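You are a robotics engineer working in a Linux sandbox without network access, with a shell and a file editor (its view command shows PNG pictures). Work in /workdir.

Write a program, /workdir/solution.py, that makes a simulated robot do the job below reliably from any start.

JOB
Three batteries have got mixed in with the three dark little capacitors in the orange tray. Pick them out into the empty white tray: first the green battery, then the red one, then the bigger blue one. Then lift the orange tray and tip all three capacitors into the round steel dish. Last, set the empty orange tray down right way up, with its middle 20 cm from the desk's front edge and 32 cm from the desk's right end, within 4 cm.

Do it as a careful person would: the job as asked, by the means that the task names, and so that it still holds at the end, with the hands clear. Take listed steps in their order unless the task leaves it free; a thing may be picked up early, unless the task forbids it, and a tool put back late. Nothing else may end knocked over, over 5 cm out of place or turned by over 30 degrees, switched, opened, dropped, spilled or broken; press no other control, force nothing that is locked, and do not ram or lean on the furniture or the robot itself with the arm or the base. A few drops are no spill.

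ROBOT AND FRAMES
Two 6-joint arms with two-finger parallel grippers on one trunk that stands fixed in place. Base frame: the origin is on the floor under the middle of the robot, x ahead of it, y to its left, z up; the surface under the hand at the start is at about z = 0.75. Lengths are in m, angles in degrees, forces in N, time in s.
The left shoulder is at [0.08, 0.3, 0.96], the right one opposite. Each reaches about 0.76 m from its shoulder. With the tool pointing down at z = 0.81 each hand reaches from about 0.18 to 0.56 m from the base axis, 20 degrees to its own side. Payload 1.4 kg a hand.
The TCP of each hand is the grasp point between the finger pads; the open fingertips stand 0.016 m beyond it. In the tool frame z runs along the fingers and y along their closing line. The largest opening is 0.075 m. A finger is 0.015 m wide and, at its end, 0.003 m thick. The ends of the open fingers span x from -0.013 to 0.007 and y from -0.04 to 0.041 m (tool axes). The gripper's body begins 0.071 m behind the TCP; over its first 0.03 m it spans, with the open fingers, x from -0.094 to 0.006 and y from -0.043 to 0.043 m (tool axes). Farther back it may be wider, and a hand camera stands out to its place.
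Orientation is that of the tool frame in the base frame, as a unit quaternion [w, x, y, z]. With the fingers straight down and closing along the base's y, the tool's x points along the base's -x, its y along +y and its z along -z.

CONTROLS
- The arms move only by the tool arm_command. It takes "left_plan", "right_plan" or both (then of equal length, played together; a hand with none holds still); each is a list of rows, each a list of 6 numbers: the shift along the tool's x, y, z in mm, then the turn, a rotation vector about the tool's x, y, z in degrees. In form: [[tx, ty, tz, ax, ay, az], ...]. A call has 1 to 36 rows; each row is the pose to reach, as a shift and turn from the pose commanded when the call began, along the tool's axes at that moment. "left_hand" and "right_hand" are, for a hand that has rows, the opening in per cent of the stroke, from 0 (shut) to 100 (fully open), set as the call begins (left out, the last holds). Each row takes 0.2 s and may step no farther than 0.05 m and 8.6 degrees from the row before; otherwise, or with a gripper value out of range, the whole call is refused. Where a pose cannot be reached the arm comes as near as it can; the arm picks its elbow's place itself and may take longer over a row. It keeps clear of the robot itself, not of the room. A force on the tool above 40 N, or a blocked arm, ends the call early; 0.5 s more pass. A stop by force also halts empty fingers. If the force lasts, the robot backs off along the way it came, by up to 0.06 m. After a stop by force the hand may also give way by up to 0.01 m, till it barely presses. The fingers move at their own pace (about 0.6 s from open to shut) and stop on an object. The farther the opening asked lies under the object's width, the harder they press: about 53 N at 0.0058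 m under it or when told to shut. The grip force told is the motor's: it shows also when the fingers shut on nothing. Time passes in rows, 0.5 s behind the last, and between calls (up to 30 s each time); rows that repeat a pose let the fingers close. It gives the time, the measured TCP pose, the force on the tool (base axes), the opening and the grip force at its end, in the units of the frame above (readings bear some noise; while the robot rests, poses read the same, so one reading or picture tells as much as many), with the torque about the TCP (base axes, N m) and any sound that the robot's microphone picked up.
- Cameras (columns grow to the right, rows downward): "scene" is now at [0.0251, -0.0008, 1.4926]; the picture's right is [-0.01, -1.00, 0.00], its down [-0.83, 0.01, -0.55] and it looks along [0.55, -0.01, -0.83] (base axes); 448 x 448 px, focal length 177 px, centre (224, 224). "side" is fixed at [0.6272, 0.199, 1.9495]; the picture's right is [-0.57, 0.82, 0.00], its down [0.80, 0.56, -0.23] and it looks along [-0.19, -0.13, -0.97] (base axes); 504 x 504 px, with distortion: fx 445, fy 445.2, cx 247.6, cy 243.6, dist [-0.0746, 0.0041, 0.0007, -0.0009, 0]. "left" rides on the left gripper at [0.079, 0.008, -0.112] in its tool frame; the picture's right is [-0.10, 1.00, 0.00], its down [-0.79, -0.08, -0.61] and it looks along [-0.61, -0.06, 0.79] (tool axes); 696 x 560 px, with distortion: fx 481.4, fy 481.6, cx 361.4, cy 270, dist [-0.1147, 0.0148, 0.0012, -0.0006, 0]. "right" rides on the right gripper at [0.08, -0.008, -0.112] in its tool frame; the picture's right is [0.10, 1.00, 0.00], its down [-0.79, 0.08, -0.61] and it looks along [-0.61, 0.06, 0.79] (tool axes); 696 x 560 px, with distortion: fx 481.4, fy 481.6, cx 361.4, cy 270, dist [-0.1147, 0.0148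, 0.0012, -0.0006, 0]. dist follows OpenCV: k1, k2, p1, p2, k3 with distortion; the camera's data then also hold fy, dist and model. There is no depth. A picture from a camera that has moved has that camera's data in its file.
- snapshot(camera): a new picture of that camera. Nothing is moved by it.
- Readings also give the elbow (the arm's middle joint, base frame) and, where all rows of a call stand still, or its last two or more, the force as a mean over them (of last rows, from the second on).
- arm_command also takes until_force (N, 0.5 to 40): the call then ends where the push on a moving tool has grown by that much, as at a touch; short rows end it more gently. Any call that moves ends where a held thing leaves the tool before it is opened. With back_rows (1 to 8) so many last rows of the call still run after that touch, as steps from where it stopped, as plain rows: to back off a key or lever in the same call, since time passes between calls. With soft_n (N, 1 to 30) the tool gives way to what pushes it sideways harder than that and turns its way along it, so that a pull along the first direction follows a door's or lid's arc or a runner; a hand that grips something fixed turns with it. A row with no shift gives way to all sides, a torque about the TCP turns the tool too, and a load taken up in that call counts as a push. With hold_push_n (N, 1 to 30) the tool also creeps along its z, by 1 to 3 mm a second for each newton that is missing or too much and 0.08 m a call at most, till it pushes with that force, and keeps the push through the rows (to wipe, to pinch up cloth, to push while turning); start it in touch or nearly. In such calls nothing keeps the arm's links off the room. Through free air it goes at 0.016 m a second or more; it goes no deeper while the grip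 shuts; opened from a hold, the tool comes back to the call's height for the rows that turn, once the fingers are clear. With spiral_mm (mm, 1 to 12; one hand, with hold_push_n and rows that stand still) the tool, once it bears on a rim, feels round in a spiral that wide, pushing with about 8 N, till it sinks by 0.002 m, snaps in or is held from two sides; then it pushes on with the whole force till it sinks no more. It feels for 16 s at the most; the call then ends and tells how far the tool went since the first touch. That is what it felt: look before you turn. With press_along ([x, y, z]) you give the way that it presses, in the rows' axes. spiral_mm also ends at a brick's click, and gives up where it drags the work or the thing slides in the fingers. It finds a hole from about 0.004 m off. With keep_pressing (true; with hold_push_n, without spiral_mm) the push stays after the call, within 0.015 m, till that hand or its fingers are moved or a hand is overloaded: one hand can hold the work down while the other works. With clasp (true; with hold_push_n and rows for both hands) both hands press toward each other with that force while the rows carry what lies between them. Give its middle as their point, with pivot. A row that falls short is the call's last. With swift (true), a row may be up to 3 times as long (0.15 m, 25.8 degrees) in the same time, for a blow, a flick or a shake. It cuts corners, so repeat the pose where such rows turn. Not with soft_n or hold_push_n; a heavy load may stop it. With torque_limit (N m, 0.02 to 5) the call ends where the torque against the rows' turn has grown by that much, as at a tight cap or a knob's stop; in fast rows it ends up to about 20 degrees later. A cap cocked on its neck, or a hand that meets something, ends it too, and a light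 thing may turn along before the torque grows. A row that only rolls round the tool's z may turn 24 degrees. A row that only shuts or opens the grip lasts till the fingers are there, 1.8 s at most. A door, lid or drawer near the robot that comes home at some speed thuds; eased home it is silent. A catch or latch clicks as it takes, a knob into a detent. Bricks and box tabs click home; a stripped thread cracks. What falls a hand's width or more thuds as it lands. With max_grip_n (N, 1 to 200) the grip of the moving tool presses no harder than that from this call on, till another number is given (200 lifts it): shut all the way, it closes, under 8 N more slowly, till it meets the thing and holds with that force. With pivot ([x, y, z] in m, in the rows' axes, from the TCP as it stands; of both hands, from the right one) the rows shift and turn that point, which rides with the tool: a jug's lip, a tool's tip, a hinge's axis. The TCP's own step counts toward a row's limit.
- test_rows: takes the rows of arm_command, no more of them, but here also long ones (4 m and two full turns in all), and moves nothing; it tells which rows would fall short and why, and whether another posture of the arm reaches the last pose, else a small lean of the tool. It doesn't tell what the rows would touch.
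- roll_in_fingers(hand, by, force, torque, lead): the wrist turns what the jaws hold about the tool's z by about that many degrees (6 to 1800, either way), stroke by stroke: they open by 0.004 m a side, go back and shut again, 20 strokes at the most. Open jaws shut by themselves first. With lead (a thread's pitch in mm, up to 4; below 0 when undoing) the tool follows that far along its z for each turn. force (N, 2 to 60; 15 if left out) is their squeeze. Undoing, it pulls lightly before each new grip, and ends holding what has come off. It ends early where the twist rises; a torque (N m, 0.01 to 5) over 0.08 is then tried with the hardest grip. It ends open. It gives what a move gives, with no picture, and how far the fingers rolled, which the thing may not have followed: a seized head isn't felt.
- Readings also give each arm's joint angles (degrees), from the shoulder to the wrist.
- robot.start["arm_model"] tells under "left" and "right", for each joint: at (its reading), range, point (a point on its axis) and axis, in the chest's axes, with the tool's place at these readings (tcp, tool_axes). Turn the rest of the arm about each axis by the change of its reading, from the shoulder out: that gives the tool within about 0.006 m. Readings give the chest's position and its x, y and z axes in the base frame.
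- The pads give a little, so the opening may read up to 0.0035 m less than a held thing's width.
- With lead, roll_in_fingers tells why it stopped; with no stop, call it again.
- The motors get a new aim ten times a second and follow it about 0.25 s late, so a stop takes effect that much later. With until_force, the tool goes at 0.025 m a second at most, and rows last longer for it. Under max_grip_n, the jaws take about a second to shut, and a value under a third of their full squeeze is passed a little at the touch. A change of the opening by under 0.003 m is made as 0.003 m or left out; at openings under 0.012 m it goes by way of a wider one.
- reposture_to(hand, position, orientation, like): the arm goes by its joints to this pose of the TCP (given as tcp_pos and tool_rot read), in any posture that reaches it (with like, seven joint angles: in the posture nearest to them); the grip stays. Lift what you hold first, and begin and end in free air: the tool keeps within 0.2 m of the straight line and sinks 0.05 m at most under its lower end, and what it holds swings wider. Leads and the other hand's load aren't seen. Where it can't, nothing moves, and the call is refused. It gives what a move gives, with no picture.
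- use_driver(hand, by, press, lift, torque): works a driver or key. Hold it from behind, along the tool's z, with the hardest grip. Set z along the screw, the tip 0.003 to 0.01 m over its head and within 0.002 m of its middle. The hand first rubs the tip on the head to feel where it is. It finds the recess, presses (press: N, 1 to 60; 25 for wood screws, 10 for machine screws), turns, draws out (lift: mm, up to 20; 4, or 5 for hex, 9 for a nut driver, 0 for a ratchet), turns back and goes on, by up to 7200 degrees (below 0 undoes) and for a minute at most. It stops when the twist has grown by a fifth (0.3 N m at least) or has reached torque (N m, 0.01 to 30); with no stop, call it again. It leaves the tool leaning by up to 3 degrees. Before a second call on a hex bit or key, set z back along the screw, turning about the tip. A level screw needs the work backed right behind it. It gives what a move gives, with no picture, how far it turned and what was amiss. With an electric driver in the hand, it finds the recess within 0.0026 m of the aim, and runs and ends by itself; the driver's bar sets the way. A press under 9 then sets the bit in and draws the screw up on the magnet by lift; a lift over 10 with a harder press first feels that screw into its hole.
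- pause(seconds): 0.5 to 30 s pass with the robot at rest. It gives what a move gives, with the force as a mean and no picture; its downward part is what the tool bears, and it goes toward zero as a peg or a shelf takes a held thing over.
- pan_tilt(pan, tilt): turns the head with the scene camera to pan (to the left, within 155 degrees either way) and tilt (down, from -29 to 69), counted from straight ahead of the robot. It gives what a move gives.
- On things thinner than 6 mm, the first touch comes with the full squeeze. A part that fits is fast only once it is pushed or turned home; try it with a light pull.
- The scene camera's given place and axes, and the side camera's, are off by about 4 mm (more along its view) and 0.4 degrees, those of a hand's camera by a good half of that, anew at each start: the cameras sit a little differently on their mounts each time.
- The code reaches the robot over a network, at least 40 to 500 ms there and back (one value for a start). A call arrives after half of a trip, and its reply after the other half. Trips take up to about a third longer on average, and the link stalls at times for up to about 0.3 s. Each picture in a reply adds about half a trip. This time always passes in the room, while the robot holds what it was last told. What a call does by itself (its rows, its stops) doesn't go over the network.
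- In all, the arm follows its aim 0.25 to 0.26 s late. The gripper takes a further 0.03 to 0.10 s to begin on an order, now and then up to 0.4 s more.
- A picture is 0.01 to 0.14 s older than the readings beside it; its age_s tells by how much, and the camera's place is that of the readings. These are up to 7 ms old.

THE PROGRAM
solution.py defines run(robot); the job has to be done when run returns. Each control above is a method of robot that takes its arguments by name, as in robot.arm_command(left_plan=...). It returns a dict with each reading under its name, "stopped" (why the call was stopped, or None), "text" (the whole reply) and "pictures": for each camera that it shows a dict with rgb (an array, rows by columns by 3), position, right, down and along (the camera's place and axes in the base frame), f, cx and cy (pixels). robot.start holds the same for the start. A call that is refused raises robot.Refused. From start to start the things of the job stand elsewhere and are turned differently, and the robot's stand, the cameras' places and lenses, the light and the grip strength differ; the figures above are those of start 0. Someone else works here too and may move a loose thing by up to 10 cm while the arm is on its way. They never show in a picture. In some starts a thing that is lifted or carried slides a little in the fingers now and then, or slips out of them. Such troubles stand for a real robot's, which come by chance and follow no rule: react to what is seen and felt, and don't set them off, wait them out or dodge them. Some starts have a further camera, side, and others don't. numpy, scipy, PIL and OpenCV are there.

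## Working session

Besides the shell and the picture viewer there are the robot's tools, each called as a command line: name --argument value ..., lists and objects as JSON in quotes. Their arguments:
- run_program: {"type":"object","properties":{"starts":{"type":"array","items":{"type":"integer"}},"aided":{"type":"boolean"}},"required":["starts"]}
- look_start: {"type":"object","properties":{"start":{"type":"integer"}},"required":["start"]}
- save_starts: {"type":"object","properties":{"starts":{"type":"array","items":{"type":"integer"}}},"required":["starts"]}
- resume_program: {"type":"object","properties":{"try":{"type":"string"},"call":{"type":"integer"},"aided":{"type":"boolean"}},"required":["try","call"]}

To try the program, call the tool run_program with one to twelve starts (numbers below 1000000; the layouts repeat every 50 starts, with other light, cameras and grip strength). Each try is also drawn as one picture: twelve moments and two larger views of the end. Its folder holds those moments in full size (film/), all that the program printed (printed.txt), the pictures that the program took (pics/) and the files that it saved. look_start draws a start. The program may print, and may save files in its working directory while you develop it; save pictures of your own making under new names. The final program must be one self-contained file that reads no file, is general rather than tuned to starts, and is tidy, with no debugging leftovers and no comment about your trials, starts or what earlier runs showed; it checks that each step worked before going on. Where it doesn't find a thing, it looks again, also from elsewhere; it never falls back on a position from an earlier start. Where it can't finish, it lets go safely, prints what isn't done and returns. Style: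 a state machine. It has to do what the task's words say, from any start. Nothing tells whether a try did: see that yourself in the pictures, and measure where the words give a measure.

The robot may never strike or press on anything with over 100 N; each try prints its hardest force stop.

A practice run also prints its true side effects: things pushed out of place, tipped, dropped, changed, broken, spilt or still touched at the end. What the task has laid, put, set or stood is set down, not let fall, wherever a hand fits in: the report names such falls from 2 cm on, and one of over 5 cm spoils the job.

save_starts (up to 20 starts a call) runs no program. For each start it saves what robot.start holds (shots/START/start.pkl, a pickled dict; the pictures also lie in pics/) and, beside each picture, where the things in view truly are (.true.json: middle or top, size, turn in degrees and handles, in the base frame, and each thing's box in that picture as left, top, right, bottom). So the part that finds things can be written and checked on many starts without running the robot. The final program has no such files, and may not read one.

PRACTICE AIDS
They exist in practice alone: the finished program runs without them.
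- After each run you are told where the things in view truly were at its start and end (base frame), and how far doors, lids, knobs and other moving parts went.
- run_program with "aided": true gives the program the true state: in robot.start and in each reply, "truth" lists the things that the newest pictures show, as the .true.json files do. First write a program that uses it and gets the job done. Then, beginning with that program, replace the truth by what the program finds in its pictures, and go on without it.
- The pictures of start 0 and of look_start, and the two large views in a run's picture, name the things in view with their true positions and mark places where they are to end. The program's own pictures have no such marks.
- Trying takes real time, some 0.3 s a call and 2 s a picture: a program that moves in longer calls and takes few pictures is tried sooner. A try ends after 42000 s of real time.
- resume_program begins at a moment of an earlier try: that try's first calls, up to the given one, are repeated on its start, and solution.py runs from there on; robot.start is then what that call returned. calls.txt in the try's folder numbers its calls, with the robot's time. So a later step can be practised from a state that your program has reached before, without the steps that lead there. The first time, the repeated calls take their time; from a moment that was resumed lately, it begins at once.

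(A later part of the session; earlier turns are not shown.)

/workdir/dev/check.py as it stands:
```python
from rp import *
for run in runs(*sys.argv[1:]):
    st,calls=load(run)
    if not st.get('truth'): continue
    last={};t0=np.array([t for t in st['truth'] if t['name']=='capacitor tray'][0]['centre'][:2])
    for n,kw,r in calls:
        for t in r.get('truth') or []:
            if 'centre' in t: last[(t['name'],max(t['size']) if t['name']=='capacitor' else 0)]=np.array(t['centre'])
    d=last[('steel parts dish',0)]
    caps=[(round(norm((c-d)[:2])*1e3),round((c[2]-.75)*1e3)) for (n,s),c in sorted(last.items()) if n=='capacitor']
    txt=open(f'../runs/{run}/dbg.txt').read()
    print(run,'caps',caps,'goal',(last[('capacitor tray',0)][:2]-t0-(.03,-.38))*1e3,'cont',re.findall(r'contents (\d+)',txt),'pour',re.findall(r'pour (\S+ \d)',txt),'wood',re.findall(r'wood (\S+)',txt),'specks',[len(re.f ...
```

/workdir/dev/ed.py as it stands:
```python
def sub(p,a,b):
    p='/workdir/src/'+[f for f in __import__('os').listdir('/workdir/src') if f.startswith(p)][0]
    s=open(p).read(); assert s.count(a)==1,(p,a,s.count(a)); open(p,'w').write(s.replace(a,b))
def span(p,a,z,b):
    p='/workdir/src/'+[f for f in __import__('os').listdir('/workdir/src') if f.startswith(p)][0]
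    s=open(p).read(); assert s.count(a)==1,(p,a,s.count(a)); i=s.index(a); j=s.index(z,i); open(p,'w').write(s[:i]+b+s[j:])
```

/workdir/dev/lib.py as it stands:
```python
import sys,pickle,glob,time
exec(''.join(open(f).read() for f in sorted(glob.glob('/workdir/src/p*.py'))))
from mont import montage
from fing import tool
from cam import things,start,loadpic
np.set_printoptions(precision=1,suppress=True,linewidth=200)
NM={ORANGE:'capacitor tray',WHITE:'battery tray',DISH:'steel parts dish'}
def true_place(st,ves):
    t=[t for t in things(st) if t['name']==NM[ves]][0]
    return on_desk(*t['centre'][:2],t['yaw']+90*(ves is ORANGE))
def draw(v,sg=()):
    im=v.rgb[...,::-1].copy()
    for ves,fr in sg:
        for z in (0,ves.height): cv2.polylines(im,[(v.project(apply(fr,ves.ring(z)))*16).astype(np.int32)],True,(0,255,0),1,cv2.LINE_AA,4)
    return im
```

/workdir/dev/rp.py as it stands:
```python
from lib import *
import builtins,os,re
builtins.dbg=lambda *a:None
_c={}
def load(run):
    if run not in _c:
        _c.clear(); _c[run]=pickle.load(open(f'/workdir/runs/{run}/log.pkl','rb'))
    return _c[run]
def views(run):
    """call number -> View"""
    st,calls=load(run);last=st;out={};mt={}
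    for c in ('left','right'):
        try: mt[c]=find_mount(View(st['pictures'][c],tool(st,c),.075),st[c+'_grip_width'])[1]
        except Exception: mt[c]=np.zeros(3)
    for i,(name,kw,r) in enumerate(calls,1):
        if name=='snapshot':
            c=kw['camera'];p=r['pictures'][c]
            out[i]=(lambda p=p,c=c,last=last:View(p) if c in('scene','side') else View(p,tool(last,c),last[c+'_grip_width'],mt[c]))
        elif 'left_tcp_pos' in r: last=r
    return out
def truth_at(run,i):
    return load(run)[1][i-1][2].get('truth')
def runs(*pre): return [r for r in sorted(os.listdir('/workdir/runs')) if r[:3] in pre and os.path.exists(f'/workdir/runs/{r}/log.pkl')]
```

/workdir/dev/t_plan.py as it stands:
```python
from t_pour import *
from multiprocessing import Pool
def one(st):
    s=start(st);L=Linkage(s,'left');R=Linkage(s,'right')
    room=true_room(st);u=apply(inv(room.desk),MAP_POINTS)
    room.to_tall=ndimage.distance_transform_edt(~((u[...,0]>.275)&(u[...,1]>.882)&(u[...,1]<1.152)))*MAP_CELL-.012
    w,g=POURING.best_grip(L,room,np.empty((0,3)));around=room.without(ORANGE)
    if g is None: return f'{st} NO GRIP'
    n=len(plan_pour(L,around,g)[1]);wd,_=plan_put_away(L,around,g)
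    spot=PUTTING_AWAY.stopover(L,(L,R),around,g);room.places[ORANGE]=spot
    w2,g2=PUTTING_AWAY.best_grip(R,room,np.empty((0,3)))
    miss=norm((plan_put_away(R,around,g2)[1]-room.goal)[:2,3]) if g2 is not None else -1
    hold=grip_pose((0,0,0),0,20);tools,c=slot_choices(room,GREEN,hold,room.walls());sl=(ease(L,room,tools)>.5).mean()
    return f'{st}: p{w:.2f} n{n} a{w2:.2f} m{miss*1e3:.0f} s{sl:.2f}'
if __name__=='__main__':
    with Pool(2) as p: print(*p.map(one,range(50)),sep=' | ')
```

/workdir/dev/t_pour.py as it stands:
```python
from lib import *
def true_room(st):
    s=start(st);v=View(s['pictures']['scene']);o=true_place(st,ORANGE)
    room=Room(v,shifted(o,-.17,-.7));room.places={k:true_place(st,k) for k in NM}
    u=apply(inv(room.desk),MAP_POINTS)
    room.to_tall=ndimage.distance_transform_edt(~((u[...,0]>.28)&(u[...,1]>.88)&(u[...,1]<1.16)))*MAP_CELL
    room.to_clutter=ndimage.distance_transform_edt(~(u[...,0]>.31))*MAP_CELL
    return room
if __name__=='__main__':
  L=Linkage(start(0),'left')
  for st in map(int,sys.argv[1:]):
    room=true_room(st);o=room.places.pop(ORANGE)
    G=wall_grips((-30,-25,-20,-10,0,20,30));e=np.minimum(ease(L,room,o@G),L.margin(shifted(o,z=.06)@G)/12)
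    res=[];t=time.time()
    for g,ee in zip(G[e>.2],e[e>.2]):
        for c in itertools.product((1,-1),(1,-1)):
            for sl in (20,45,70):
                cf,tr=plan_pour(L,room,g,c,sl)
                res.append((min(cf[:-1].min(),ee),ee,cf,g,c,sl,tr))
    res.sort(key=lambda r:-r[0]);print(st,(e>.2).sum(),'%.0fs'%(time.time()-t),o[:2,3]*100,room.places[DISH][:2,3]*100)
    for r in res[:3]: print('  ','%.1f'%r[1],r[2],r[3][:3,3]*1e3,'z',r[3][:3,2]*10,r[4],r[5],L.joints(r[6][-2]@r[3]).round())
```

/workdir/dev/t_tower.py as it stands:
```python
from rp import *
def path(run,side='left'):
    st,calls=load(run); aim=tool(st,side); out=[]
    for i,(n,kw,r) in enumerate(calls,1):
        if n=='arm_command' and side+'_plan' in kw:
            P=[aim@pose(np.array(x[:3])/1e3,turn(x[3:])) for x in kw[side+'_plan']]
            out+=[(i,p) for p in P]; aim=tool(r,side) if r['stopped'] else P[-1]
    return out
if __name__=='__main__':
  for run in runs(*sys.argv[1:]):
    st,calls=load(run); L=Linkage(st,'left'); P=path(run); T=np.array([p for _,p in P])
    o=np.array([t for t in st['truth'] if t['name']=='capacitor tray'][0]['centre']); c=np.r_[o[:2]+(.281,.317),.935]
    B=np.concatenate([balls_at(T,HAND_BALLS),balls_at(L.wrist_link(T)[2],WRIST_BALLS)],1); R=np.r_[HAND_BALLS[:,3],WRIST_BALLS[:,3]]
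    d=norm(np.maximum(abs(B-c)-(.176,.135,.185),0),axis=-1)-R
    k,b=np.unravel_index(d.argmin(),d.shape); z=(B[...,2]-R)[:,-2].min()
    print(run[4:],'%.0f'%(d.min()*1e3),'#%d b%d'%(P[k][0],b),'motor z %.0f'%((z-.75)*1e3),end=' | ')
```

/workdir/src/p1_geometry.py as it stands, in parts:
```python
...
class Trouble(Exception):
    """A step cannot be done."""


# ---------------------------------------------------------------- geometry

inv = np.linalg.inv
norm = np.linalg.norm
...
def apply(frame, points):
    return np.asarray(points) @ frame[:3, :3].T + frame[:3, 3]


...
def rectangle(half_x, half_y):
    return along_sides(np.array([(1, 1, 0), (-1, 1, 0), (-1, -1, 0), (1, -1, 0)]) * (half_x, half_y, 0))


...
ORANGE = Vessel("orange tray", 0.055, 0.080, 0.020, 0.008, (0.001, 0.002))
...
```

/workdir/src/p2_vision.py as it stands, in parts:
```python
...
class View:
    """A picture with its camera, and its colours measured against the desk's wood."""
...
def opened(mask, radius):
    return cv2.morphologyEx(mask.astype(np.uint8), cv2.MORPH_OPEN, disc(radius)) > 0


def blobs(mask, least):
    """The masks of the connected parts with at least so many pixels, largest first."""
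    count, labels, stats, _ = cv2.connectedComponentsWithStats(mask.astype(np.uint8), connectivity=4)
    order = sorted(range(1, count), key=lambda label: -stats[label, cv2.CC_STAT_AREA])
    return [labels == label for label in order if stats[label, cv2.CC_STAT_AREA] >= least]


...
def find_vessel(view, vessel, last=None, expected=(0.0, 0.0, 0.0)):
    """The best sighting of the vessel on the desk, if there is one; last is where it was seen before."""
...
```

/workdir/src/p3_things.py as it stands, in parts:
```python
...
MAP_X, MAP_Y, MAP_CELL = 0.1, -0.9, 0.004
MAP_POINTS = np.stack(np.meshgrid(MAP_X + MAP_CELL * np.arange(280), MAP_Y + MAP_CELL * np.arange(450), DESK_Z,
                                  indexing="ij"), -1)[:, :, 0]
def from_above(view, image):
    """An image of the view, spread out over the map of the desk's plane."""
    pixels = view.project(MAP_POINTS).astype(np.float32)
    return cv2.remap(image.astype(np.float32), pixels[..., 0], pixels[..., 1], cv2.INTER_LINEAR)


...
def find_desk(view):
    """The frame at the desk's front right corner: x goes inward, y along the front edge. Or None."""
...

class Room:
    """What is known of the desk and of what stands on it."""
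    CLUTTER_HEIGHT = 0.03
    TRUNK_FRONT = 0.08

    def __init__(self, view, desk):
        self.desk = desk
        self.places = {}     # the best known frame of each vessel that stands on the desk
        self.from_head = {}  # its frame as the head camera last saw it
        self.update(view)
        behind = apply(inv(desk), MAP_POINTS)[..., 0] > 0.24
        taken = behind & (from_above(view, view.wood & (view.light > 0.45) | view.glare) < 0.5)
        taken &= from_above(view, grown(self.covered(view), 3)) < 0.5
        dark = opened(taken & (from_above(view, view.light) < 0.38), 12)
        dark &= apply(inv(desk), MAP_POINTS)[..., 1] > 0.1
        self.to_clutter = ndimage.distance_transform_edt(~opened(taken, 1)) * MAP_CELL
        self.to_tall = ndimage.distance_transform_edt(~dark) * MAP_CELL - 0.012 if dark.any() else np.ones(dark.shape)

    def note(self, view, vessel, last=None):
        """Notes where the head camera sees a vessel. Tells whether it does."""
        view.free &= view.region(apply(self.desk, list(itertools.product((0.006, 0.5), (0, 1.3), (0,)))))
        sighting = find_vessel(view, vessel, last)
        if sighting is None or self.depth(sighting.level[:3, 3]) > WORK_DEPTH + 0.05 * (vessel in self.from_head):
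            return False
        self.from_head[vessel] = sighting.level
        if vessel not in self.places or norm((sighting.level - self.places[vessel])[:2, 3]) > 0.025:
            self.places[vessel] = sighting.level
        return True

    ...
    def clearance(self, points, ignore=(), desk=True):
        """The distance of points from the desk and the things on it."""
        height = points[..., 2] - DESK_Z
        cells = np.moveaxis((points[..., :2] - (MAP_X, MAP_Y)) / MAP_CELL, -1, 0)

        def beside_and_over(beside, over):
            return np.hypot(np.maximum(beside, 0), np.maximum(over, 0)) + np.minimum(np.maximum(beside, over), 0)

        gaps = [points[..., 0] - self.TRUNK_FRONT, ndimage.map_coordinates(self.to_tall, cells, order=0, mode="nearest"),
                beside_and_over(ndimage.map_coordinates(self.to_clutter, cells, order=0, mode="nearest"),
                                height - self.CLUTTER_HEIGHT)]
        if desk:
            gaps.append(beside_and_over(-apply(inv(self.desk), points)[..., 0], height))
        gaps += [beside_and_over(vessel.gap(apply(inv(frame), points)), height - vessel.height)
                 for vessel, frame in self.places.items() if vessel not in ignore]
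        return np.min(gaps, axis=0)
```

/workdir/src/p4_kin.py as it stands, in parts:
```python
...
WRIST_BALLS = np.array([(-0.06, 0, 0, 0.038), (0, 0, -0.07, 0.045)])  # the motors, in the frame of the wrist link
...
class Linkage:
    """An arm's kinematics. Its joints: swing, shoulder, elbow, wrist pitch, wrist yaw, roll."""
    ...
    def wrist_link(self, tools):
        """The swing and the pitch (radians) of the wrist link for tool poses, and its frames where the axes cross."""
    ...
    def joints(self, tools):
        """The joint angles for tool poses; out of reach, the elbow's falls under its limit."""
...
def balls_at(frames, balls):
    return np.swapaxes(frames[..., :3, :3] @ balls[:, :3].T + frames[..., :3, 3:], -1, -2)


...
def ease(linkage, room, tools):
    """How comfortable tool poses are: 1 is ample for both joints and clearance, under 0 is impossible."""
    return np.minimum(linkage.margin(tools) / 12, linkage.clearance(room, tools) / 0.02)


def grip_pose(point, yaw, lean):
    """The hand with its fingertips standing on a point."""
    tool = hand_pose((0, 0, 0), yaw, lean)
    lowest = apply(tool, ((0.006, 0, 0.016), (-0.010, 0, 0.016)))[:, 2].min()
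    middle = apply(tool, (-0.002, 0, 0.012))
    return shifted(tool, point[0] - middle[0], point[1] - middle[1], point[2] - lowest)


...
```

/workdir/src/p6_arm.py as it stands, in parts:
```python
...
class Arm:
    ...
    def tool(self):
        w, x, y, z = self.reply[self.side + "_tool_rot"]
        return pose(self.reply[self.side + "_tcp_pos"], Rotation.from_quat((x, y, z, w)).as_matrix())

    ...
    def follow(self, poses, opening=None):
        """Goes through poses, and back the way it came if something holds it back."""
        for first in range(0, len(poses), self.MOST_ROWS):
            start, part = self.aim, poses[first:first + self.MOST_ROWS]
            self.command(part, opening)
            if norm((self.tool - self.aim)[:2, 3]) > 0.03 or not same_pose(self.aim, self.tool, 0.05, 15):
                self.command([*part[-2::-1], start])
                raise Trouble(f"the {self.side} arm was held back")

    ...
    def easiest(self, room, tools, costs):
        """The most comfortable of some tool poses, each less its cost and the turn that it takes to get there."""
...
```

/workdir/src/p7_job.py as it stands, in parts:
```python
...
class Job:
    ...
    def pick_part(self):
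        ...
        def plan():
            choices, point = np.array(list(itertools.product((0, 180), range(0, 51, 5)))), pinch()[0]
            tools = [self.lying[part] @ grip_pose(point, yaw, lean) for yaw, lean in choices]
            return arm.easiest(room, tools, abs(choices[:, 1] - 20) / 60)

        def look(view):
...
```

```bash
cd /workdir/dev && cat > /tmp/v.py <<'EOF'
from t_tower import *
run='020_start45';st,calls=load(run);L=Linkage(st,'left');P=path(run);vs=views(run);v=vs[3]();room=Room(v,find_desk(v))
o=np.array([t for t in st['truth'] if t['name']=='capacitor tray'][0]['centre']); c=np.r_[o[:2]+(.281,.317),.935]
print('tower x',c[0]-.176,'y',c[1]-.135,c[1]+.135)
for k,T in [p for p in P if p[0]==18]+[(k,tool(calls[k-1][2],'left')) for k in (18,20,22,23,25,27,29,30)]:
    W=balls_at(L.wrist_link(T)[2],WRIST_BALLS)
    print(k,T[:3,3]*1e3,'z',T[:3,2]*10,L.joints(T).round(),'W',W[0]*1e3,W[1]*1e3,'true',(norm(np.maximum(abs(W-c)-(.176,.135,.185),0),axis=-1)-WRIST_BALLS[:,3])*1e3,'est %.0f'%(L.clearance(room,T)*1e3))
tall=room.to_tall<-.011;pts=MAP_POINTS[tall];print([ (round(y,2),round(pts[abs(pts[:,1]-y)<.003,0].min(),3)) for y in np.arange(.3,.62,.02) if (abs(pts[:,1]-y)<.003).any()])
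print([t for t in st['truth'] if 'computer' in t['name']])
import glob;print(sorted(glob.glob(f'../runs/{run}/film/*')))
EOF
./py /tmp/v.py
```

```text
tower x 0.625 y 0.33199999999999996 0.602
18 [503.5 218.8 828.8] z [ 3.4 -0.3 -9.4] [-10.  37.  90.  33.   2.  -9.] W [ 544.4  213.6 1020.4] [ 465.5  227.7 1066. ] true [105.3 145.6] est 126
18 [509.3 247.7 826.8] z [ 3.4 -0.3 -9.4] [-6. 38. 90. 33.  1. -6.] W [ 550.6  245.5 1018.5] [ 470.9  254.4 1064. ] true [ 76.1 127.6] est 110
18 [515.2 276.6 824.8] z [ 3.4 -0.2 -9.4] [-3. 38. 89. 33. -0. -2.] W [ 556.6  277.4 1016.6] [ 476.5  281.  1062. ] true [ 49.5 112. ] est 93
18 [521.  305.5 822.8] z [ 3.4 -0.2 -9.4] [ 1. 40. 87. 33. -1.  1.] W [ 562.4  309.2 1014.5] [ 482.2  307.7 1060. ] true [28.7 99.9] est 72
18 [526.8 334.3 820.8] z [ 3.4 -0.1 -9.4] [ 5. 41. 85. 34. -2.  4.] W [ 567.9  340.9 1012.5] [ 488.   334.5 1058. ] true [19.1 92. ] est 55
18 [532.6 363.2 818.8] z [ 3.4 -0.1 -9.4] [ 8. 44. 82. 35. -3.  8.] W [ 573.3  372.5 1010.4] [ 494.   361.3 1056.1] true [13.7 86. ] est 44
18 [538.5 392.1 816.8] z [ 3.4 -0.  -9.4] [11. 46. 77. 37. -4. 11.] W [ 578.5  404.  1008.3] [ 500.1  388.2 1054.1] true [ 8.5 79.9] est 34
18 [544.3 421.  814.8] z [ 3.4 -0.  -9.4] [14. 49. 73. 39. -5. 14.] W [ 583.6  435.2 1006.1] [ 506.3  415.2 1052.2] true [ 3.4 73.7] est 30
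18 [544.3 421.  814.8] z [ 3.4 -0.  -9.4] [14. 49. 73. 39. -5. 14.] W [ 583.6  435.2 1006.1] [ 506.3  415.2 1052.2] true [ 3.4 73.7] est 30
18 [522.5 383.1 829.7] z [ 2.5 -0.4 -9.7] [11. 46. 73. 46. -5. 13.] W [ 580.6  397.7 1016.1] [ 506.8  383.8 1069.6] true [ 6.4 73.2] est 34
20 [524.9 389.2 826.2] z [ 2.6 -0.3 -9.6] [11. 47. 74. 45. -5. 14.] W [ 580.2  404.  1013.4] [ 505.9  389.1 1065.9] true [ 6.8 74.1] est 34
22 [537.6 391.4 824. ] z [ 3.4 -0.1 -9.4] [11. 46. 77. 38. -4. 11.] W [ 578.6  403.  1015.2] [ 500.4  387.5 1061.5] true [ 8.4 79.6] est 34
23 [528.9 392.7 827. ] z [ 2.9 -0.3 -9.6] [12. 46. 74. 43. -5. 14.] W [ 579.6  407.3 1015.6] [ 504.1  391.7 1066.2] true [ 7.4 75.9] est 34
25 [526.9 393.  827.5] z [ 2.8 -0.2 -9.6] [12. 46. 74. 44. -5. 13.] W [ 579.8  407.  1015.5] [ 504.9  391.6 1066.9] true [ 7.2 75.1] est 34
27 [529.1 398.1 825.1] z [ 2.9 -0.2 -9.6] [12. 47. 74. 43. -5. 13.] W [ 579.6  413.2 1013.7] [ 504.3  396.8 1064.3] true [ 7.4 75.7] est 34
29 [535.8 427.7 792.9] z [ 3.8 -0.  -9.2] [16. 48. 81. 30. -6. 14.] W [566.6 443.7 985.6] [ 488.   421.5 1028.5] true [20.4 92. ] est 43
30 [533.2 421.7 788.2] z [ 3.7 -0.1 -9.3] [15. 48. 82. 29. -6. 14.] W [565.7 437.8 980.6] [ 487.3  416.5 1024.1] true [21.3 92.7] est 49
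[(np.float64(0.36), np.float64(0.676)), (np.float64(0.38), np.float64(0.668)), (np.float64(0.4), np.float64(0.664)), (np.float64(0.42), np.float64(0.664)), (np.float64(0.44), np.float64(0.664)), (np.float64(0.46), np.float64(0.66)), (np.float64(0.48), np.float64(0.66)), (np.float64(0.5), np.float64(0.648)), (np.float64(0.52), np.float64(0.644)), (np.float64(0.54), np.float64(0.64)), (np.float64(0.56), np.float64(0.644)), (np.float64(0.58), np.float64(0.644)), (np.float64(0.6), np.float64(0.648))]
[]
['../runs/020_start45/film/00_0s.png', '../runs/020_start45/film/01_17s.png', '../runs/020_start45/film/02_35s.png', '../runs/020_start45/film/03_58s.png', '../runs/020_start45/film/04_76s.png', '../runs/020_start45/film/05_99s.png', '../runs/020_start45/film/06_117s.png', '../runs/020_start45/film/07_149s.png', '../runs/020_start45/film/08_171s.png', '../runs/020_start45/film/09_211s.png', '../runs/020_start45/film/10_236s.png', '../runs/020_start45/film/11_269s.png']
```

```bash
cd /workdir/dev && cat > t_tall2.py <<'EOF'
from rp import *
from multiprocessing import Pool
def one(e):
    run,k,p,truth=e;v=View(p);room=Room(v,find_desk(v))
    o=np.array([t for t in truth if t['name']=='capacitor tray'][0]['centre']); c=o[:2]+(.281,.317)
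    ys=c[1]+np.array((-.135,-.1,-.06,-.02,.02,.06,.1,.135));pts=np.c_[np.full(8,c[0]-.176-.05),ys]
    pts=np.vstack([pts,[(c[0]-.176+dx,c[1]-.185) for dx in (.0,.04,.08)]])
    d=ndimage.map_coordinates(room.to_tall,((pts-(MAP_X,MAP_Y))/MAP_CELL).T,order=1)-.05
    return run,d*1e3
if __name__=='__main__':
    E={e[0][9:]:e for e in pickle.load(open('/tmp/heads.pkl','rb')) if e[1]==3}
    with Pool(2) as p: R=p.map(one,list(E.values()))
    D=np.array([d for _,d in R]);print(len(R),'over-estimate of the gap, mm\n mean',D.mean(0),'\n max',D.max(0),'\n min',D.min(0))
    for r,d in sorted(R,key=lambda r:-r[1].max())[:6]: print(r,d.round())
EOF
./py t_head2.py new >/dev/null; ./py t_tall2.py; cat > /tmp/v.py <<'EOF'
from rp import *
E={e[0][9:]:e for e in pickle.load(open('/tmp/heads.pkl','rb')) if e[1]==3};ims=[]
for key in ('45','38','41','22'):
    run,k,p,truth=E[key];v=View(p);room=Room(v,find_desk(v))
    o=np.array([t for t in truth if t['name']=='capacitor tray'][0]['centre']); c=o[:2]+(.281,.317)
    a=np.dstack([from_above(v,v.rgb[...,i]) for i in (2,1,0)]);a=(255*(a/255)**.6).astype(np.uint8)
    a=cv2.resize(a,None,fx=3,fy=3);m=cv2.resize((room.to_tall<-.011).astype(np.uint8),None,fx=3,fy=3,interpolation=0)
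    cv2.drawContours(a,cv2.findContours(m,cv2.RETR_LIST,1)[0],-1,(0,255,0),1)
    q=[tuple((((c+s*np.array((.176,.135))-(MAP_X,MAP_Y))/MAP_CELL+.5)*3)[::-1].astype(int).tolist()) for s in (-1,1)]
    cv2.rectangle(a,*q,(0,0,255),1);ims.append(a[200:620,800:1150][::-1,::-1])
cv2.imwrite('/tmp/a.png',np.hstack(ims))
EOF
./py /tmp/v.py
```

```text
48 over-estimate of the gap, mm
 mean [  7.9  -4.9 -11.7 -13.7 -14.  -15.  -15.7 -10.6   9.2  -3.4  -4.6] 
 max [39.2 30.5 27.  24.  11.6  3.6  7.  11.7 29.6  9.2  6. ] 
 min [-12.3 -27.2 -33.  -37.  -33.  -35.  -42.3 -38.1  -6.  -16.  -16. ]
020_start45 [39. 30. 27. 24. 12.  4.  5.  8. 30.  9.  0.]
015_start29 [25. 17. 14.  4. -4. -1.  7. 12. 16. -3. -8.]
010_start8 [ 18.  -1. -13. -11. -10.  -7. -10.  -6.  21.   7.   6.]
013_start23 [ 18.  -6. -20. -27. -20. -18.  -7.   4.  21.   7.   6.]
010_start6 [20.  3. -9. -7. -3.  1.  1.  6. 14. -3. -6.]
010_start10 [18.  4. -1.  0. -1. -1. -1. -0. 20.  5.  4.]
```

View /tmp/a.png

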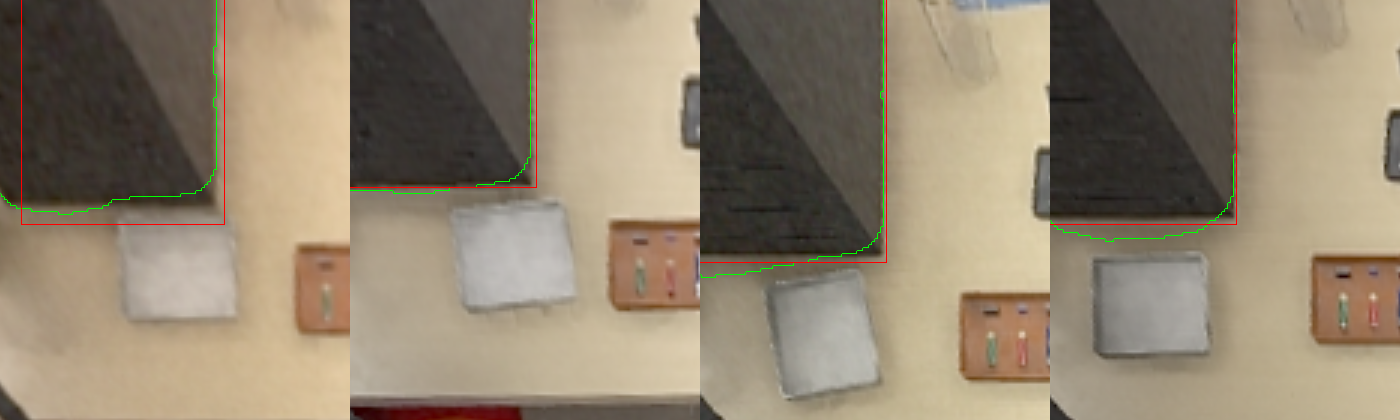

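```bash
cd /workdir/dev && cat > /tmp/v.py <<'EOF'
from rp import *
from multiprocessing import Pool
def one(e):
    run,k,p,truth=e;v=View(p);desk=find_desk(v)
    o=np.array([t for t in truth if t['name']=='capacitor tray'][0]['centre']); c=o[:2]+(.281,.317)
    depth,along,_=np.moveaxis(apply(inv(desk),MAP_POINTS),-1,0);out=[]
    s=find_vessel(v,ORANGE);off=s.level[:2,3]-o[:2]
    for lo,hi in ((.38,.38),(.3,.3),(.25,.25),(.2,.38),(.25,.38)):
        m=from_above(v,(v.light<lo)|((v.light<hi)&(v.blue>.1)))>.5
        bs=blobs(opened(m&(depth>.2)&(depth<.5)&(along>.1)&(along<1.2),12),1)
        if not bs: out.append((np.nan,)*5);continue
        b=bs[0]
        front=np.median(np.where(b,depth,1).min(0)[b.any(0)]);right=np.percentile(along[b],.5)
        q=apply(desk,(front,right,0))[:2]-(c-(.176,.135))
        out.append((*q*1e3,*(q-off)*1e3,len(bs)))
    return out
if __name__=='__main__':
    E={e[0][9:]:e for e in pickle.load(open('/tmp/heads.pkl','rb')) if e[1]==3}
    with Pool(2) as p: R=np.array(p.map(one,list(E.values())))
    for i in range(R.shape[1]): print(np.isnan(R[:,i,0]).sum(),'mean',np.nanmean(R[:,i],0),'sd',np.nanstd(R[:,i],0),'min',np.nanmin(R[:,i],0),'max',np.nanmax(R[:,i],0))
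EOF
./py /tmp/v.py
```

```text
0 mean [ 0.2  8.6 -0.   8.6  1. ] sd [11.1  5.7  9.7  2.1  0. ] min [-24.1  -0.5 -28.1   5.    1. ] max [18.1 22.  12.5 14.2  1. ]
0 mean [11.4 11.3 11.1 11.3  1. ] sd [6.6 8.3 2.9 6.5 0. ] min [ 0.  -0.4 -0.2  5.   1. ] max [25.9 44.  15.9 43.9  1. ]
0 mean [13.  18.2 12.8 18.2  1. ] sd [ 6.9 13.   2.4 11.5  0. ] min [0.1 0.  7.3 7.3 1. ] max [26.3 48.  17.8 43.9  1. ]
0 mean [14.2 35.2 13.9 35.2  1. ] sd [ 7.  10.1  2.6  9.1  0. ] min [ 0.   6.9  8.5 11.2  1. ] max [29.  56.  21.8 48.3  1. ]
0 mean [13.  15.5 12.7 15.5  1. ] sd [ 6.9 10.2  2.4  8.2  0. ] min [0.1 0.  7.3 7.3 1. ] max [26.3 44.  17.8 39.3  1. ]
```

```bash
cd /workdir/dev && cat > /tmp/e.py <<'EOF'
from ed import *
sub('p3','class Room:\n','''def distance_to_tower(view, desk):
    """A map of the distance to the big dark box at the back of the desk, less a margin for the camera's errors."""
    depth, along, _ = np.moveaxis(apply(inv(desk), MAP_POINTS), -1, 0)
    light = np.where((depth > 0.2) & (depth < 0.5) & (along > 0.1) & (along < 1.2), from_above(view, view.light), 1)
    whole, darkest = (blobs(opened(light < limit, 12), 1) for limit in (0.38, 0.28))
    if not whole:
        return np.ones(depth.shape)
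    face = (darkest or whole)[0]
    front = np.median(np.where(face, depth, 1).min(0)[face.any(0)])
    return beside_and_over(along[whole[0]].min() - 0.009 - along, front - 0.012 - depth) - 0.018


def beside_and_over(beside, over):
    """The distance from a box, given the distances from two of its faces; negative inside."""
    return np.hypot(np.maximum(beside, 0), np.maximum(over, 0)) + np.minimum(np.maximum(beside, over), 0)


class Room:
''')
span('p3','        dark = opened(taken &','    def note(','''        self.to_clutter = ndimage.distance_transform_edt(~opened(taken, 1)) * MAP_CELL
        self.to_tower = distance_to_tower(view, desk)

''')
span('p3','''
        def beside_and_over(beside, over):''','        if desk:\n','''        to_tower, to_clutter = (ndimage.map_coordinates(distances, cells, order=0, mode="nearest")
                                for distances in (self.to_tower, self.to_clutter))
        gaps = [points[..., 0] - self.TRUNK_FRONT, to_tower, beside_and_over(to_clutter, height - self.CLUTTER_HEIGHT)]
''')
sub('p1','''    """A step cannot be done."""
''','''    """A step cannot be done."""


class Bump(Trouble):
    """An arm has met something on its way."""
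''')
sub('p6','raise Trouble(f"the {self.side} arm was held back")','raise Bump(f"the {self.side} arm was held back")')
sub('p7','''            tools = [self.lying[part] @ grip_pose(point, yaw, lean) for yaw, lean in choices]
            return arm.easiest(room, tools, abs(choices[:, 1] - 20) / 60)
''','''            tools = np.array([self.lying[part] @ grip_pose(point, yaw, lean) for yaw, lean in choices])
            over_home = [grip_pose(room.places[part.home][:3, 3] + (0, 0, 0.045), 0, lean) for _, lean in choices]
            cramped = np.clip(1 - ease(arm.linkage, room, np.array(over_home)), 0, 1)
            return arm.easiest(room, tools, abs(choices[:, 1] - 20) / 60 + 0.6 * cramped)
''')
EOF
./py /tmp/e.py; sed -i 's/to_tall/to_tower/g' t_tall2.py t_plan.py t_pour.py; ./py t_tall2.py | head -5; grep -n "stopped" -r ../runs/0*/dbg.txt | grep -v TROUBLE | sed 's/.*stopped in row [0-9]* //' | cut -c1-110 | sort | uniq -c
```

```text
48 over-estimate of the gap, mm
 mean [-19.2 -19.2 -19.2 -19.1 -19.1 -19.  -19.  -19.  -20.1 -20.3 -20.3] 
 max [-4.3 -5.  -5.  -5.  -5.  -5.  -5.  -4.9 -7.6 -9.  -9. ] 
 min [-31.  -31.  -31.  -31.  -31.  -31.  -31.1 -31.3 -31.  -31.  -31.1]
010_start8 [-4. -5. -5. -5. -5. -5. -5. -5. -8. -9. -9.]
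      1 (left hand): the arm was blocked (forearm on something outside); the commanded pose is now the measured one
      6 (left hand): the held thing left the tool; the commanded pose is now the measured one
```

```bash
cd /workdir && for s in 36 38 47; do echo == $s; grep -n -B14 -A22 TROUBLE runs/020_start$s/dbg.txt | grep -v "^[0-9]*-  #[0-9]* [lr] n[24] " | cut -c1-165; done
```

```text
== 36
174-   parts TRUE [503. 360. 759.]0 [503. 329. 759.]0 [501. 298. 761.]0
175-SURVEY
176-  #105 l n15 t190.2 aim[220.  460.  940.5] lag[ 0.1 -2.2 -1.8] [ 0.1 -0.2 -0. ] w75.0 F[-4.1 -3.2 -1.5] m22 
177-  #106 snap scene
178-room [ 560.5 -295.1] [array([509. , 326.7]), array([ 473.2, -103. ]), array([450.5, 121.3])] specks []
179-TAKE TRAY
180-   grip right 1.0 (array([ -6. , -78.5,  21.1]), array([ 3.4,  0. , -9.4]))
181-  #107 r n21 t196.3 aim[385.3  92.9 862.5] lag[-0.1 -0.6  3.4] [ 0.6  0.1 -0.5] w75.0 F[-2.2 -3.9 -0.1] m31 
182-  #108 snap right
183-   sight orange tray [458.  121.1] yaw 2.0 s0.99 d1.1 e[-1.1  2.5  0.3] TRUE [451. 126. 760.] -89.0 0
184-   grip right 1.0 (array([ -6. , -78.5,  21.1]), array([ 3.4,  0. , -9.4]))
185-  #109 r n5 t198.9 aim[454.7  42.4 806.4] lag[-0.1  3.7  8. ] [ 0.6 -0.4  0.7] w26.0 F[-0.6  0.6  1.8] m29 
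186-  #110 snap right
187-   sight orange tray [524.2 118.6] yaw 1.1 s0.99 d1.1 e[-1.1  2.7 -0.7] TRUE [518. 124. 760.] -90.0 0
188:TROUBLE Trouble('the orange tray has been moved') 
189-RECOVER
191-  #112 r n5 t203.2 aim[454.7  42.4 856.4] lag[ -2.8  -0.6 -10.6] [-0.7  1.2  0.6] w38.0 F[ 4.6  4.9 -0.3] m21 
192-SURVEY
193-  #113 r n16 t207.4 aim[ 220.  -460.   939.3] lag[-1.3  1.9 -1.3] [-0.3 -0.1 -0.3] w38.0 F[-2.2  2.6 -1.1] m22 
194-  #114 snap scene
195-room [ 560.5 -295.1] [array([509. , 326.7]), array([ 473.2, -103. ]), array([524.2, 118.6])] specks []
196-TAKE TRAY
197-   grip right 1.0 (array([ -8.5, -78.5,  20.5]), array([ 5.7,  0. , -8.2]))
198-  #115 r n21 t213.5 aim[443.3  87.5 849.4] lag[ 0.8 -0.9  3.7] [ 0.6  0.1 -0.5] w75.0 F[0.7 1.9 0.7] m36 
199-  #116 snap right
200-   sight orange tray [524.6 120.7] yaw 1.4 s0.99 d1.0 e[-1.4  2.5 -1. ] TRUE [518. 124. 760.] -90.0 0
201-   grip right 1.0 (array([ -8.5, -78.5,  20.5]), array([ 5.7,  0. , -8.2]))
202-  #117 r n5 t216.1 aim[518.   42.  804.5] lag[-3.8  2.   4.2] [0.  0.3 0.7] w26.5 F[-2.7 -1.4  0.2] m32 
203-  #118 snap right
204-   sight orange tray [525.2 118. ] yaw 1.1 s1.00 d2.3 e[-1.2  2.8 -2.7] TRUE [518. 124. 760.] -90.0 0
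205-  #119 r n5 t218.6 aim[516.3  38.5 782.8] lag[0.5 3.4 8.3] [ 0.3 -0.5  0.3] w26.5 F[-4.8 -4.6  1.3] m28 
206-  #120 r n6 t220.6 aim[515.7  35.1 754.4] lag[ 3.5  5.7 14.4] [ 0.8 -1.5  0.3] w26.5 F[-0.9  1.   3.3] m29 
207-   miss [2.9 2.3 1. ]
== 38
172-  #104 snap left
173-   sight steel dish [486.2   9.2] yaw 48.5 s0.99 d1.3 e[ 2.8  0.1 -2.8] TRUE [484.  11. 771.] -85.0 0
174-   parts TRUE [575. 444. 759.]2 [578. 412. 759.]2 [569. 377. 761.]2
175-SURVEY
176-  #105 l n13 t165.2 aim[220.  460.  937.2] lag[-0.7 -0.4 -1.7] [ 0.  -0.1 -0. ] w74.8 F[-1.9 -1.9 -1.2] m22 
177-  #106 snap scene
178-room [ 600.3 -178.4] [array([587.5, 406.3]), array([486.2,   9.2]), array([492.7, 205.7])] specks []
179-TAKE TRAY
180-   grip right 0.83 (array([-33.5, -78.5,  20.5]), array([ 5.7,  0. , -8.2]))
181-  #107 r n23 t171.6 aim[426.1 150.3 850.1] lag[2.6 0.7 5.5] [ 0.8 -0.5 -0.5] w75.0 F[-2.9 -4.1  0.5] m18 
182-  #108 snap right
183-   sight orange tray [489.6 226.6] yaw 6.9 s0.99 d1.1 e[ 1.4 -1.3  6.8] TRUE [494. 213. 760.] -87.0 0
184-   grip right -1.0 False
185-   grip right -1.0 False
186:TROUBLE Trouble('no hand can take the orange tray') 
187-RECOVER
189-  #110 r n5 t175.1 aim[426.1 150.3 900.1] lag[ 1.9 -0.1  5.1] [ 0.7 -0.3 -0.1] w75.0 F[-5.5 -8.1 -2.1] m4 
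190-SURVEY
191-  #111 r n18 t179.5 aim[ 220.  -460.   946.8] lag[0.3 1.2 0.2] [-0.  -0.5 -0.1] w75.0 F[-2.4  3.8 -2.5] m20 
192-  #112 snap scene
193-room [ 600.3 -178.4] [array([587.5, 406.3]), array([486.2,   9.2]), array([489.6, 226.6])] specks []
194-TAKE TRAY
195-   grip right -1.0 False
196-   grip left -1.0 False
197-   grip right -1.0 False
198-   grip left 1.0 (array([-6. , 78.5, 21.1]), array([ 3.4,  0. , -9.4]))
199-  #113 l n12 t185.2 aim[436.1 231.1 869.7] lag[-3.3  0.5  2. ] [-0.4  0.3  0.3] w74.8 F[-4.5  1.6 -0.9] m40 
200-  #114 snap left
201-   sight orange tray [498.5 210.9] yaw -0.0 s1.00 d1.7 e[ 2.4  2.7 -3. ] TRUE [494. 213. 760.] -87.0 0
202-   grip left -1.0 False
203-   grip left 1.0 (array([-6. , 78.5, 21.1]), array([ 3.4,  0. , -9.4]))
204-  #115 l n5 t189.2 aim[492.6 289.5 803.1] lag[ 2.9 -0.8  5.5] [ 0.2 -0.4 -0.2] w26.0 F[ 0.2 -1.1  2.4] m63 
205-  #116 snap left
206-   sight orange tray [494.  213.5] yaw 0.8 s1.00 d2.2 e[ 2.6  2.7 -4.1] TRUE [494. 213. 760.] -87.0 0
207-  #117 l n5 t191.2 aim[485.2 293.6 782.6] lag[ 2.3 -0.4  6.3] [-0.1 -0.7 -0.2] w26.0 F[0.8 0.  1.8] m63 
208-  #118 l n6 t193.0 aim[482.9 293.9 756.4] lag[ 4.1  0.1 11.9] [-0.3 -1.  -0.1] w26.0 F[-3.7  1.6  5. ] m66 
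== 47
171-   parts TRUE [547. 441. 759.]-2 [546. 405. 759.]-2 [545. 374. 761.]-2
172-SURVEY
173-  #102 l n15 t162.2 aim[220.  460.  940.1] lag[ 1.1  0.5 -2.1] [ 0.1 -0.3 -0. ] w75.1 F[-1.9 -1.3 -1.3] m22 
174-  #103 snap scene
175-room [ 599.1 -240.7] [array([552.6, 410.3]), array([572.8, -62.6]), array([532.2, 134.9])] specks []
176-TAKE TRAY
177-   grip right 1.0 (array([ -8.5, -78.5,  20.5]), array([ 5.7,  0. , -8.2]))
178-  #104 r n22 t168.1 aim[451.5 103.4 850.1] lag[ 1.7 -1.6  4.7] [ 0.7 -0.1 -0.2] w75.1 F[2.1 0.6 0.7] m26 
179-  #105 snap right
180-   sight orange tray [536.1 133.7] yaw 176.0 s0.99 d1.0 e[-0.7  1.9 -3.8] TRUE [531. 139. 760.] -92.0 0
181-   grip right 1.0 (array([ -8.5, -78.5,  20.5]), array([ 5.7,  0. , -8.2]))
182-  #106 r n6 t170.5 aim[522.1  56.  801.7] lag[-0.8  4.2 10.5] [ 0.9 -0.6  0.8] w26.5 F[-0.4 -0.7  1.8] m20 
183-  #107 snap right
184-   sight orange tray [568.6 210.2] yaw -4.2 s0.99 d4.1 e[-0.6  1.4 -4.1] TRUE [557. 215. 760.] -92.0 0
185:TROUBLE Trouble('the orange tray has been moved') 
186-RECOVER
188-  #109 r n5 t174.2 aim[522.1  56.  851.7] lag[ -4.   -0.2 -12. ] [-0.9  1.1  0.8] w38.5 F[ 0.1 -0.5 -2. ] m12 
189-SURVEY
190-  #110 r n17 t178.5 aim[ 220.  -460.   935.9] lag[-1.8  0.5 -0. ] [ 0.2 -0.1 -0.1] w38.5 F[-3.2  4.8 -3. ] m23 
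191-  #111 snap scene
192-room [ 599.1 -240.7] [array([552.6, 410.3]), array([572.8, -62.6]), array([568.6, 210.2])] specks []
193-TAKE TRAY
194-   grip right -1.0 False
195-   grip left -1.0 False
196-   grip right -1.0 False
197-   grip left 1.0 (array([-6. , 78.5, 21.1]), array([ 3.4,  0. , -9.4]))
198-  #112 l n14 t183.6 aim[515.1 214.9 872.6] lag[-0.5  0.6  5. ] [-0.4 -0.4  0.5] w75.1 F[-7.5  1.2 -1.1] m27 
199-  #113 snap left
200-   sight orange tray [564.1 214.1] yaw 0.1 s0.99 d1.9 e[-1.3 -0.4 -3.4] TRUE [557. 215. 760.] -92.0 0
201-   grip left -1.0 False
202-   grip left 1.0 (array([-6. , 78.5, 21.1]), array([ 3.4,  0. , -9.4]))
203-  #114 l n6 t187.0 aim[558.  292.6 802.7] lag[-0.6 -0.1  4.7] [ 0.2 -0.4  0.2] w26.5 F[1.4 0.  1.5] m46 
204-  #115 snap left
205-   sight orange tray [565.5 215.3] yaw -0.0 s1.00 d0.6 e[-1.2 -0.6 -1.6] TRUE [557. 215. 760.] -92.0 0
207-  #117 l n6 t190.6 aim[559.2 293.6 757.5] lag[ 0.1 -1.3 15.6] [ 0.3 -0.7  0.1] w26.5 F[-6.1 -0.4  5.2] m48 
```

```bash
cd /workdir && awk '/^POUR/{f=1} f' runs/020_start43/dbg.txt | grep -v "^  #[0-9]* snap\|^   grip" | sed 's/ TRUE \[4[56].*//; s/ lag.*\] w/ w/; s/ F\[.*\]//' | cut -c1-135 | grep -v " n2 " | head -120; dev/py check.py 020 | cut -c1-150
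```

```text
POUR
   dish wood 0.0
   pour 0.8 6
  #87 l n36 t121.5 aim[514.4 -42.3 919.5] w2.3 m47 
   dish wood 0.0
  #90 l n26 t128.5 aim[500.4  -4.2 875. ] w2.3 m20 
  #91 l n10 t131.1 aim[500.4  -4.2 875. ] w2.3 m20 
    TRUE capacitor tray [455. -34. 875.] -108.0 119
    TRUE capacitor [468. -24. 769.] -78.0 135
    TRUE capacitor [525. 152. 765.] 117.0 90
    TRUE capacitor [483. -29. 770.] -83.0 135
  #93 l n9 t133.6 aim[514.4 -42.3 919. ] w2.3 m47 
SET DOWN
   spot False [392.1 149.3] 0
  #94 l n26 t144.6 aim[339.  168.1 810.8] w2.3 m26 
   held 0.97 [0.5 0.3 0.3] [ 0.1 -0.1  0.1]
  #96 l n4 t146.2 aim[338.6 167.9 790.9] w2.3 m26 
  #97 l n6 t148.0 aim[339.2 165.9 765.9] w2.3 m26 
   miss [ 2.7 -2.4  0.6]
  #99 l n4 t150.6 aim[339.2 165.9 778.5] w14.2 m26 
  #100 l n5 t152.1 aim[339.2 165.9 828.5] w14.2 m26 
CHECK TRAY
  #101 l n4 t153.6 aim[392.1 154.6 887. ] w75.1 m19 
   sight orange tray [394.7 143.4] yaw 0.6 s1.00 d2.8 e[-0.9  0.8  1.2] TRUE [391. 144. 760.] -93.0 0
   contents 0
SEARCH
  #103 l n19 t158.6 aim[403.8 -29.8 910.5] w75.1 m14 
   sight steel dish [467.7 -54.5] yaw 61.0 s0.99 d1.4 e[-1.5  0.4  1.7]
   parts
SURVEY
  #105 l n15 t162.9 aim[220.  460.  941.7] w75.1 m21 
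room [ 504.  -230.1] [array([462.2, 369.8]), array([467.7, -54.5]), array([394.7, 143.4])] specks [[316.4 559.8 750. ]
 [523.  151.8 750. ]]
  #107 l n5 t165.0 aim[266.8 539.1 874.2] w75.1 m43 
   parts b[473.3 356.6]173 g[466. 420.]-1 r[476.1 388.9]-3
  #109 l n16 t169.5 aim[469.9 160.1 874.2] w75.1 m32 
   parts s[525.6 151.4]170
PICK spilt capacitor
  #111 l n5 t171.5 aim[519.7 152.4 798.8] w40.0 m52 
   sight orange tray None TRUE [391. 144. 760.] -93.0 0
   sight white tray None
   parts s[524.  150.6]170
   pinch [0. 0. 0.] 28.0 8.0
  #113 l n4 t173.3 aim[517.9 150.7 783.7] w28.1 m54 
  #114 l n6 t175.1 aim[514.7 152.  755.6] w28.1 m56 
   miss [ 0.7 -1.1 -0.3]
  #120 l n4 t181.6 aim[514.7 152.  778.4] w0.0 m55 
TROUBLE Trouble('the fingers missed the spilt capacitor') 
RECOVER
  #121 l n4 t183.1 aim[514.7 152.  778.4] w11.9 m55 
  #122 l n5 t184.7 aim[514.7 152.  828.4] w11.9 m50 
SURVEY
  #123 l n13 t188.1 aim[220.  460.  941.7] w11.9 m21 
room [ 504.  -230.1] [array([462.2, 369.8]), array([467.7, -54.5]), array([394.7, 143.4])] specks [[543.8 161.  750. ]]
SEARCH
  #125 l n19 t193.4 aim[402.2 -30.  911. ] w75.1 m14 
   sight steel dish [468.  -54.6] yaw 62.8 s0.99 d1.4 e[-1.7  0.3  2. ]
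   parts
SURVEY
  #127 l n15 t197.7 aim[220. 460. 942.] w75.1 m21 
room [ 504.  -230.1] [array([462.2, 369.8]), array([468. , -54.6]), array([394.7, 143.4])] specks [[317.  561.1 750. ]
 [543.8 161.  750. ]
 [322.8 583.1 750. ]]
  #129 l n5 t199.8 aim[267.4 540.3 874.5] w75.1 m43 
   parts b[470.8 357.2]175 g[465.1 420.5]-1 r[473.9 389.9]-3
  #131 l n16 t204.3 aim[490.6 168.5 874.5] w75.1 m29 
   parts s[541.9 161. ]-1
PICK spilt capacitor
  #133 l n4 t206.3 aim[535.9 161.1 799. ] w40.0 m46 
   sight orange tray None TRUE [391. 144. 760.] -93.0 0
   sight white tray None
   parts s[541.8 158. ]172
   pinch [0. 0. 0.] 28.0 8.0
  #135 l n4 t208.0 aim[535.7 157.8 784.1] w28.1 m48 
  #136 l n6 t209.8 aim[533.9 159.7 756.8] w28.1 m49 
   miss [-0.4 -0.1 -0.6]
  #140 l n4 t214.5 aim[533.9 159.7 774.5] w0.0 m48 
TROUBLE Trouble('the fingers missed the spilt capacitor') 
RECOVER
  #141 l n4 t216.1 aim[533.9 159.7 774.5] w11.9 m48 
  #142 l n5 t217.7 aim[533.9 159.7 824.5] w11.9 m44 
SURVEY
  #143 l n13 t221.0 aim[220. 460. 942.] w11.9 m21 
room [ 504.  -230.1] [array([462.2, 369.8]), array([468. , -54.6]), array([394.7, 143.4])] specks [[547.2 155.1 750. ]]
SEARCH
  #145 l n19 t226.3 aim[402.5 -30.1 911.2] w74.8 m14 
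   sight steel dish [467.9 -54.6] yaw 50.5 s0.99 d1.5 e[-1.7  0.4  1.9]
   parts
SURVEY
  #147 l n15 t230.6 aim[220.  460.  941.9] w74.8 m21 
room [ 504.  -230.1] [array([462.2, 369.8]), array([467.9, -54.6]), array([394.7, 143.4])] specks [[319.3 570.3 750. ]
 [547.2 155.1 750. ]
 [326.8 594.2 750. ]]
  #149 l n6 t233.1 aim[269.9 549.3 874.4] w74.8 m43 
   parts b[472.9 358.5]171 g[465.5 420.7]-1 r[476.2 390. ]-3
  #151 l n16 t237.6 aim[494.  162.8 874.4] w74.8 m28 
   parts s[547.5 156.3]172
PICK spilt capacitor
  #153 l n4 t239.5 aim[541.5 157.1 799. ] w40.0 m44 
   sight orange tray None TRUE [391. 144. 760.] -93.0 0
   sight white tray None
   parts s[545.6 155.3]161
   pinch [0. 0. 0.] 28.0 8.0
  #155 l n5 t241.4 aim[539.7 156.1 783.9] w27.8 m46 
  #157 l n6 t244.2 aim[538.1 158.9 757.4] w27.8 m47 
   miss [ 2.3 -0.7 -0.4]
  #164 l n4 t251.6 aim[538.1 158.9 780.5] w0.0 m46 
TROUBLE Trouble('the fingers missed the spilt capacitor') 
RECOVER
  #165 l n4 t253.2 aim[538.1 158.9 780.5] w11.9 m46 
  #166 l n5 t254.8 aim[538.1 158.9 830.5] w11.9 m42 
SURVEY
  #167 l n13 t258.2 aim[220.  460.  941.9] w11.9 m21 
room [ 504.  -230.1] [array([462.2, 369.8]), array([467.9, -54.6]), array([394.7, 143.4])] specks [[546.7 143.9 750. ]]
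SEARCH
  #169 l n19 t263.6 aim[402.4 -30.1 911.2] w74.5 m14 
   sight steel dish [467.9 -54.8] yaw 51.1 s0.99 d1.5 e[-1.7  0.3  2. ]
   parts
SURVEY
  #171 l n15 t267.9 aim[220. 460. 942.] w74.5 m21 
020_start33 caps [(34, 18), (6, 19), (13, 36)] goal [12. -5.] cont ['0', '0'] pour ['0.8 6'] wood ['0.0', '0.0'] specks [0, 0, 0] hand 0.19
020_start35 caps [(59, 28), (42, 19), (54, 20)] goal [ -1. -16.] cont ['0', '0'] pour ['0.8 7'] wood ['0.0', '0.0'] specks [0, 0, 0] hand 0.26
020_start36 caps [(38, 18), (38, 19), (21, 20)] goal [ 20. -16.] cont ['0', '0'] pour ['0.8 7'] wood ['0.0', '0.0'] specks [0, 0, 0, 0] hand 0.21
020_start38 caps [(43, 18), (63, 33), (40, 20)] goal [10.  1.] cont ['0', '0', '0'] pour ['0.8 6'] wood ['0.0', '0.0'] specks [0, 0, 0, 0] hand 0.21
020_start41 caps [(29, 18), (39, 19), (30, 20)] goal [ 1. -1.] cont ['0', '0'] pour ['0.8 6'] wood ['0.0', '0.0'] specks [1, 1, 1] hand 0.2
020_start43 caps [(11, 29), (28, 19), (27, 20)] goal [3. 1.] cont ['0', '0', '0'] pour ['0.8 6', '0.8 6'] wood ['0.0', '0.0', '0.0', '0.0'] specks [1,
020_start45 caps [(31, 18), (36, 19), (39, 20)] goal [  3. -14.] cont ['0', '0'] pour ['0.8 7'] wood ['0.0', '0.0'] specks [0, 0, 0] hand 0.18
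020_start47 caps [(11, 18), (12, 19), (43, 20)] goal [ 1. -9.] cont ['0', '0', '0'] pour ['0.8 7'] wood ['0.004', '0.0'] specks [0, 0, 0, 0] hand 0.19
020_start48 caps [(34, 18), (28, 19), (44, 20)] goal [13.  1.] cont ['0', '0'] pour ['0.8 6'] wood ['0.001', '0.0'] specks [0, 0, 1] hand 0.25
020_start49 caps [(57, 17), (44, 33), (31, 20)] goal [-3.  8.] cont ['0', '0'] pour ['0.8 6'] wood ['0.087', '0.005'] specks [0, 0, 0] hand 0.2
```

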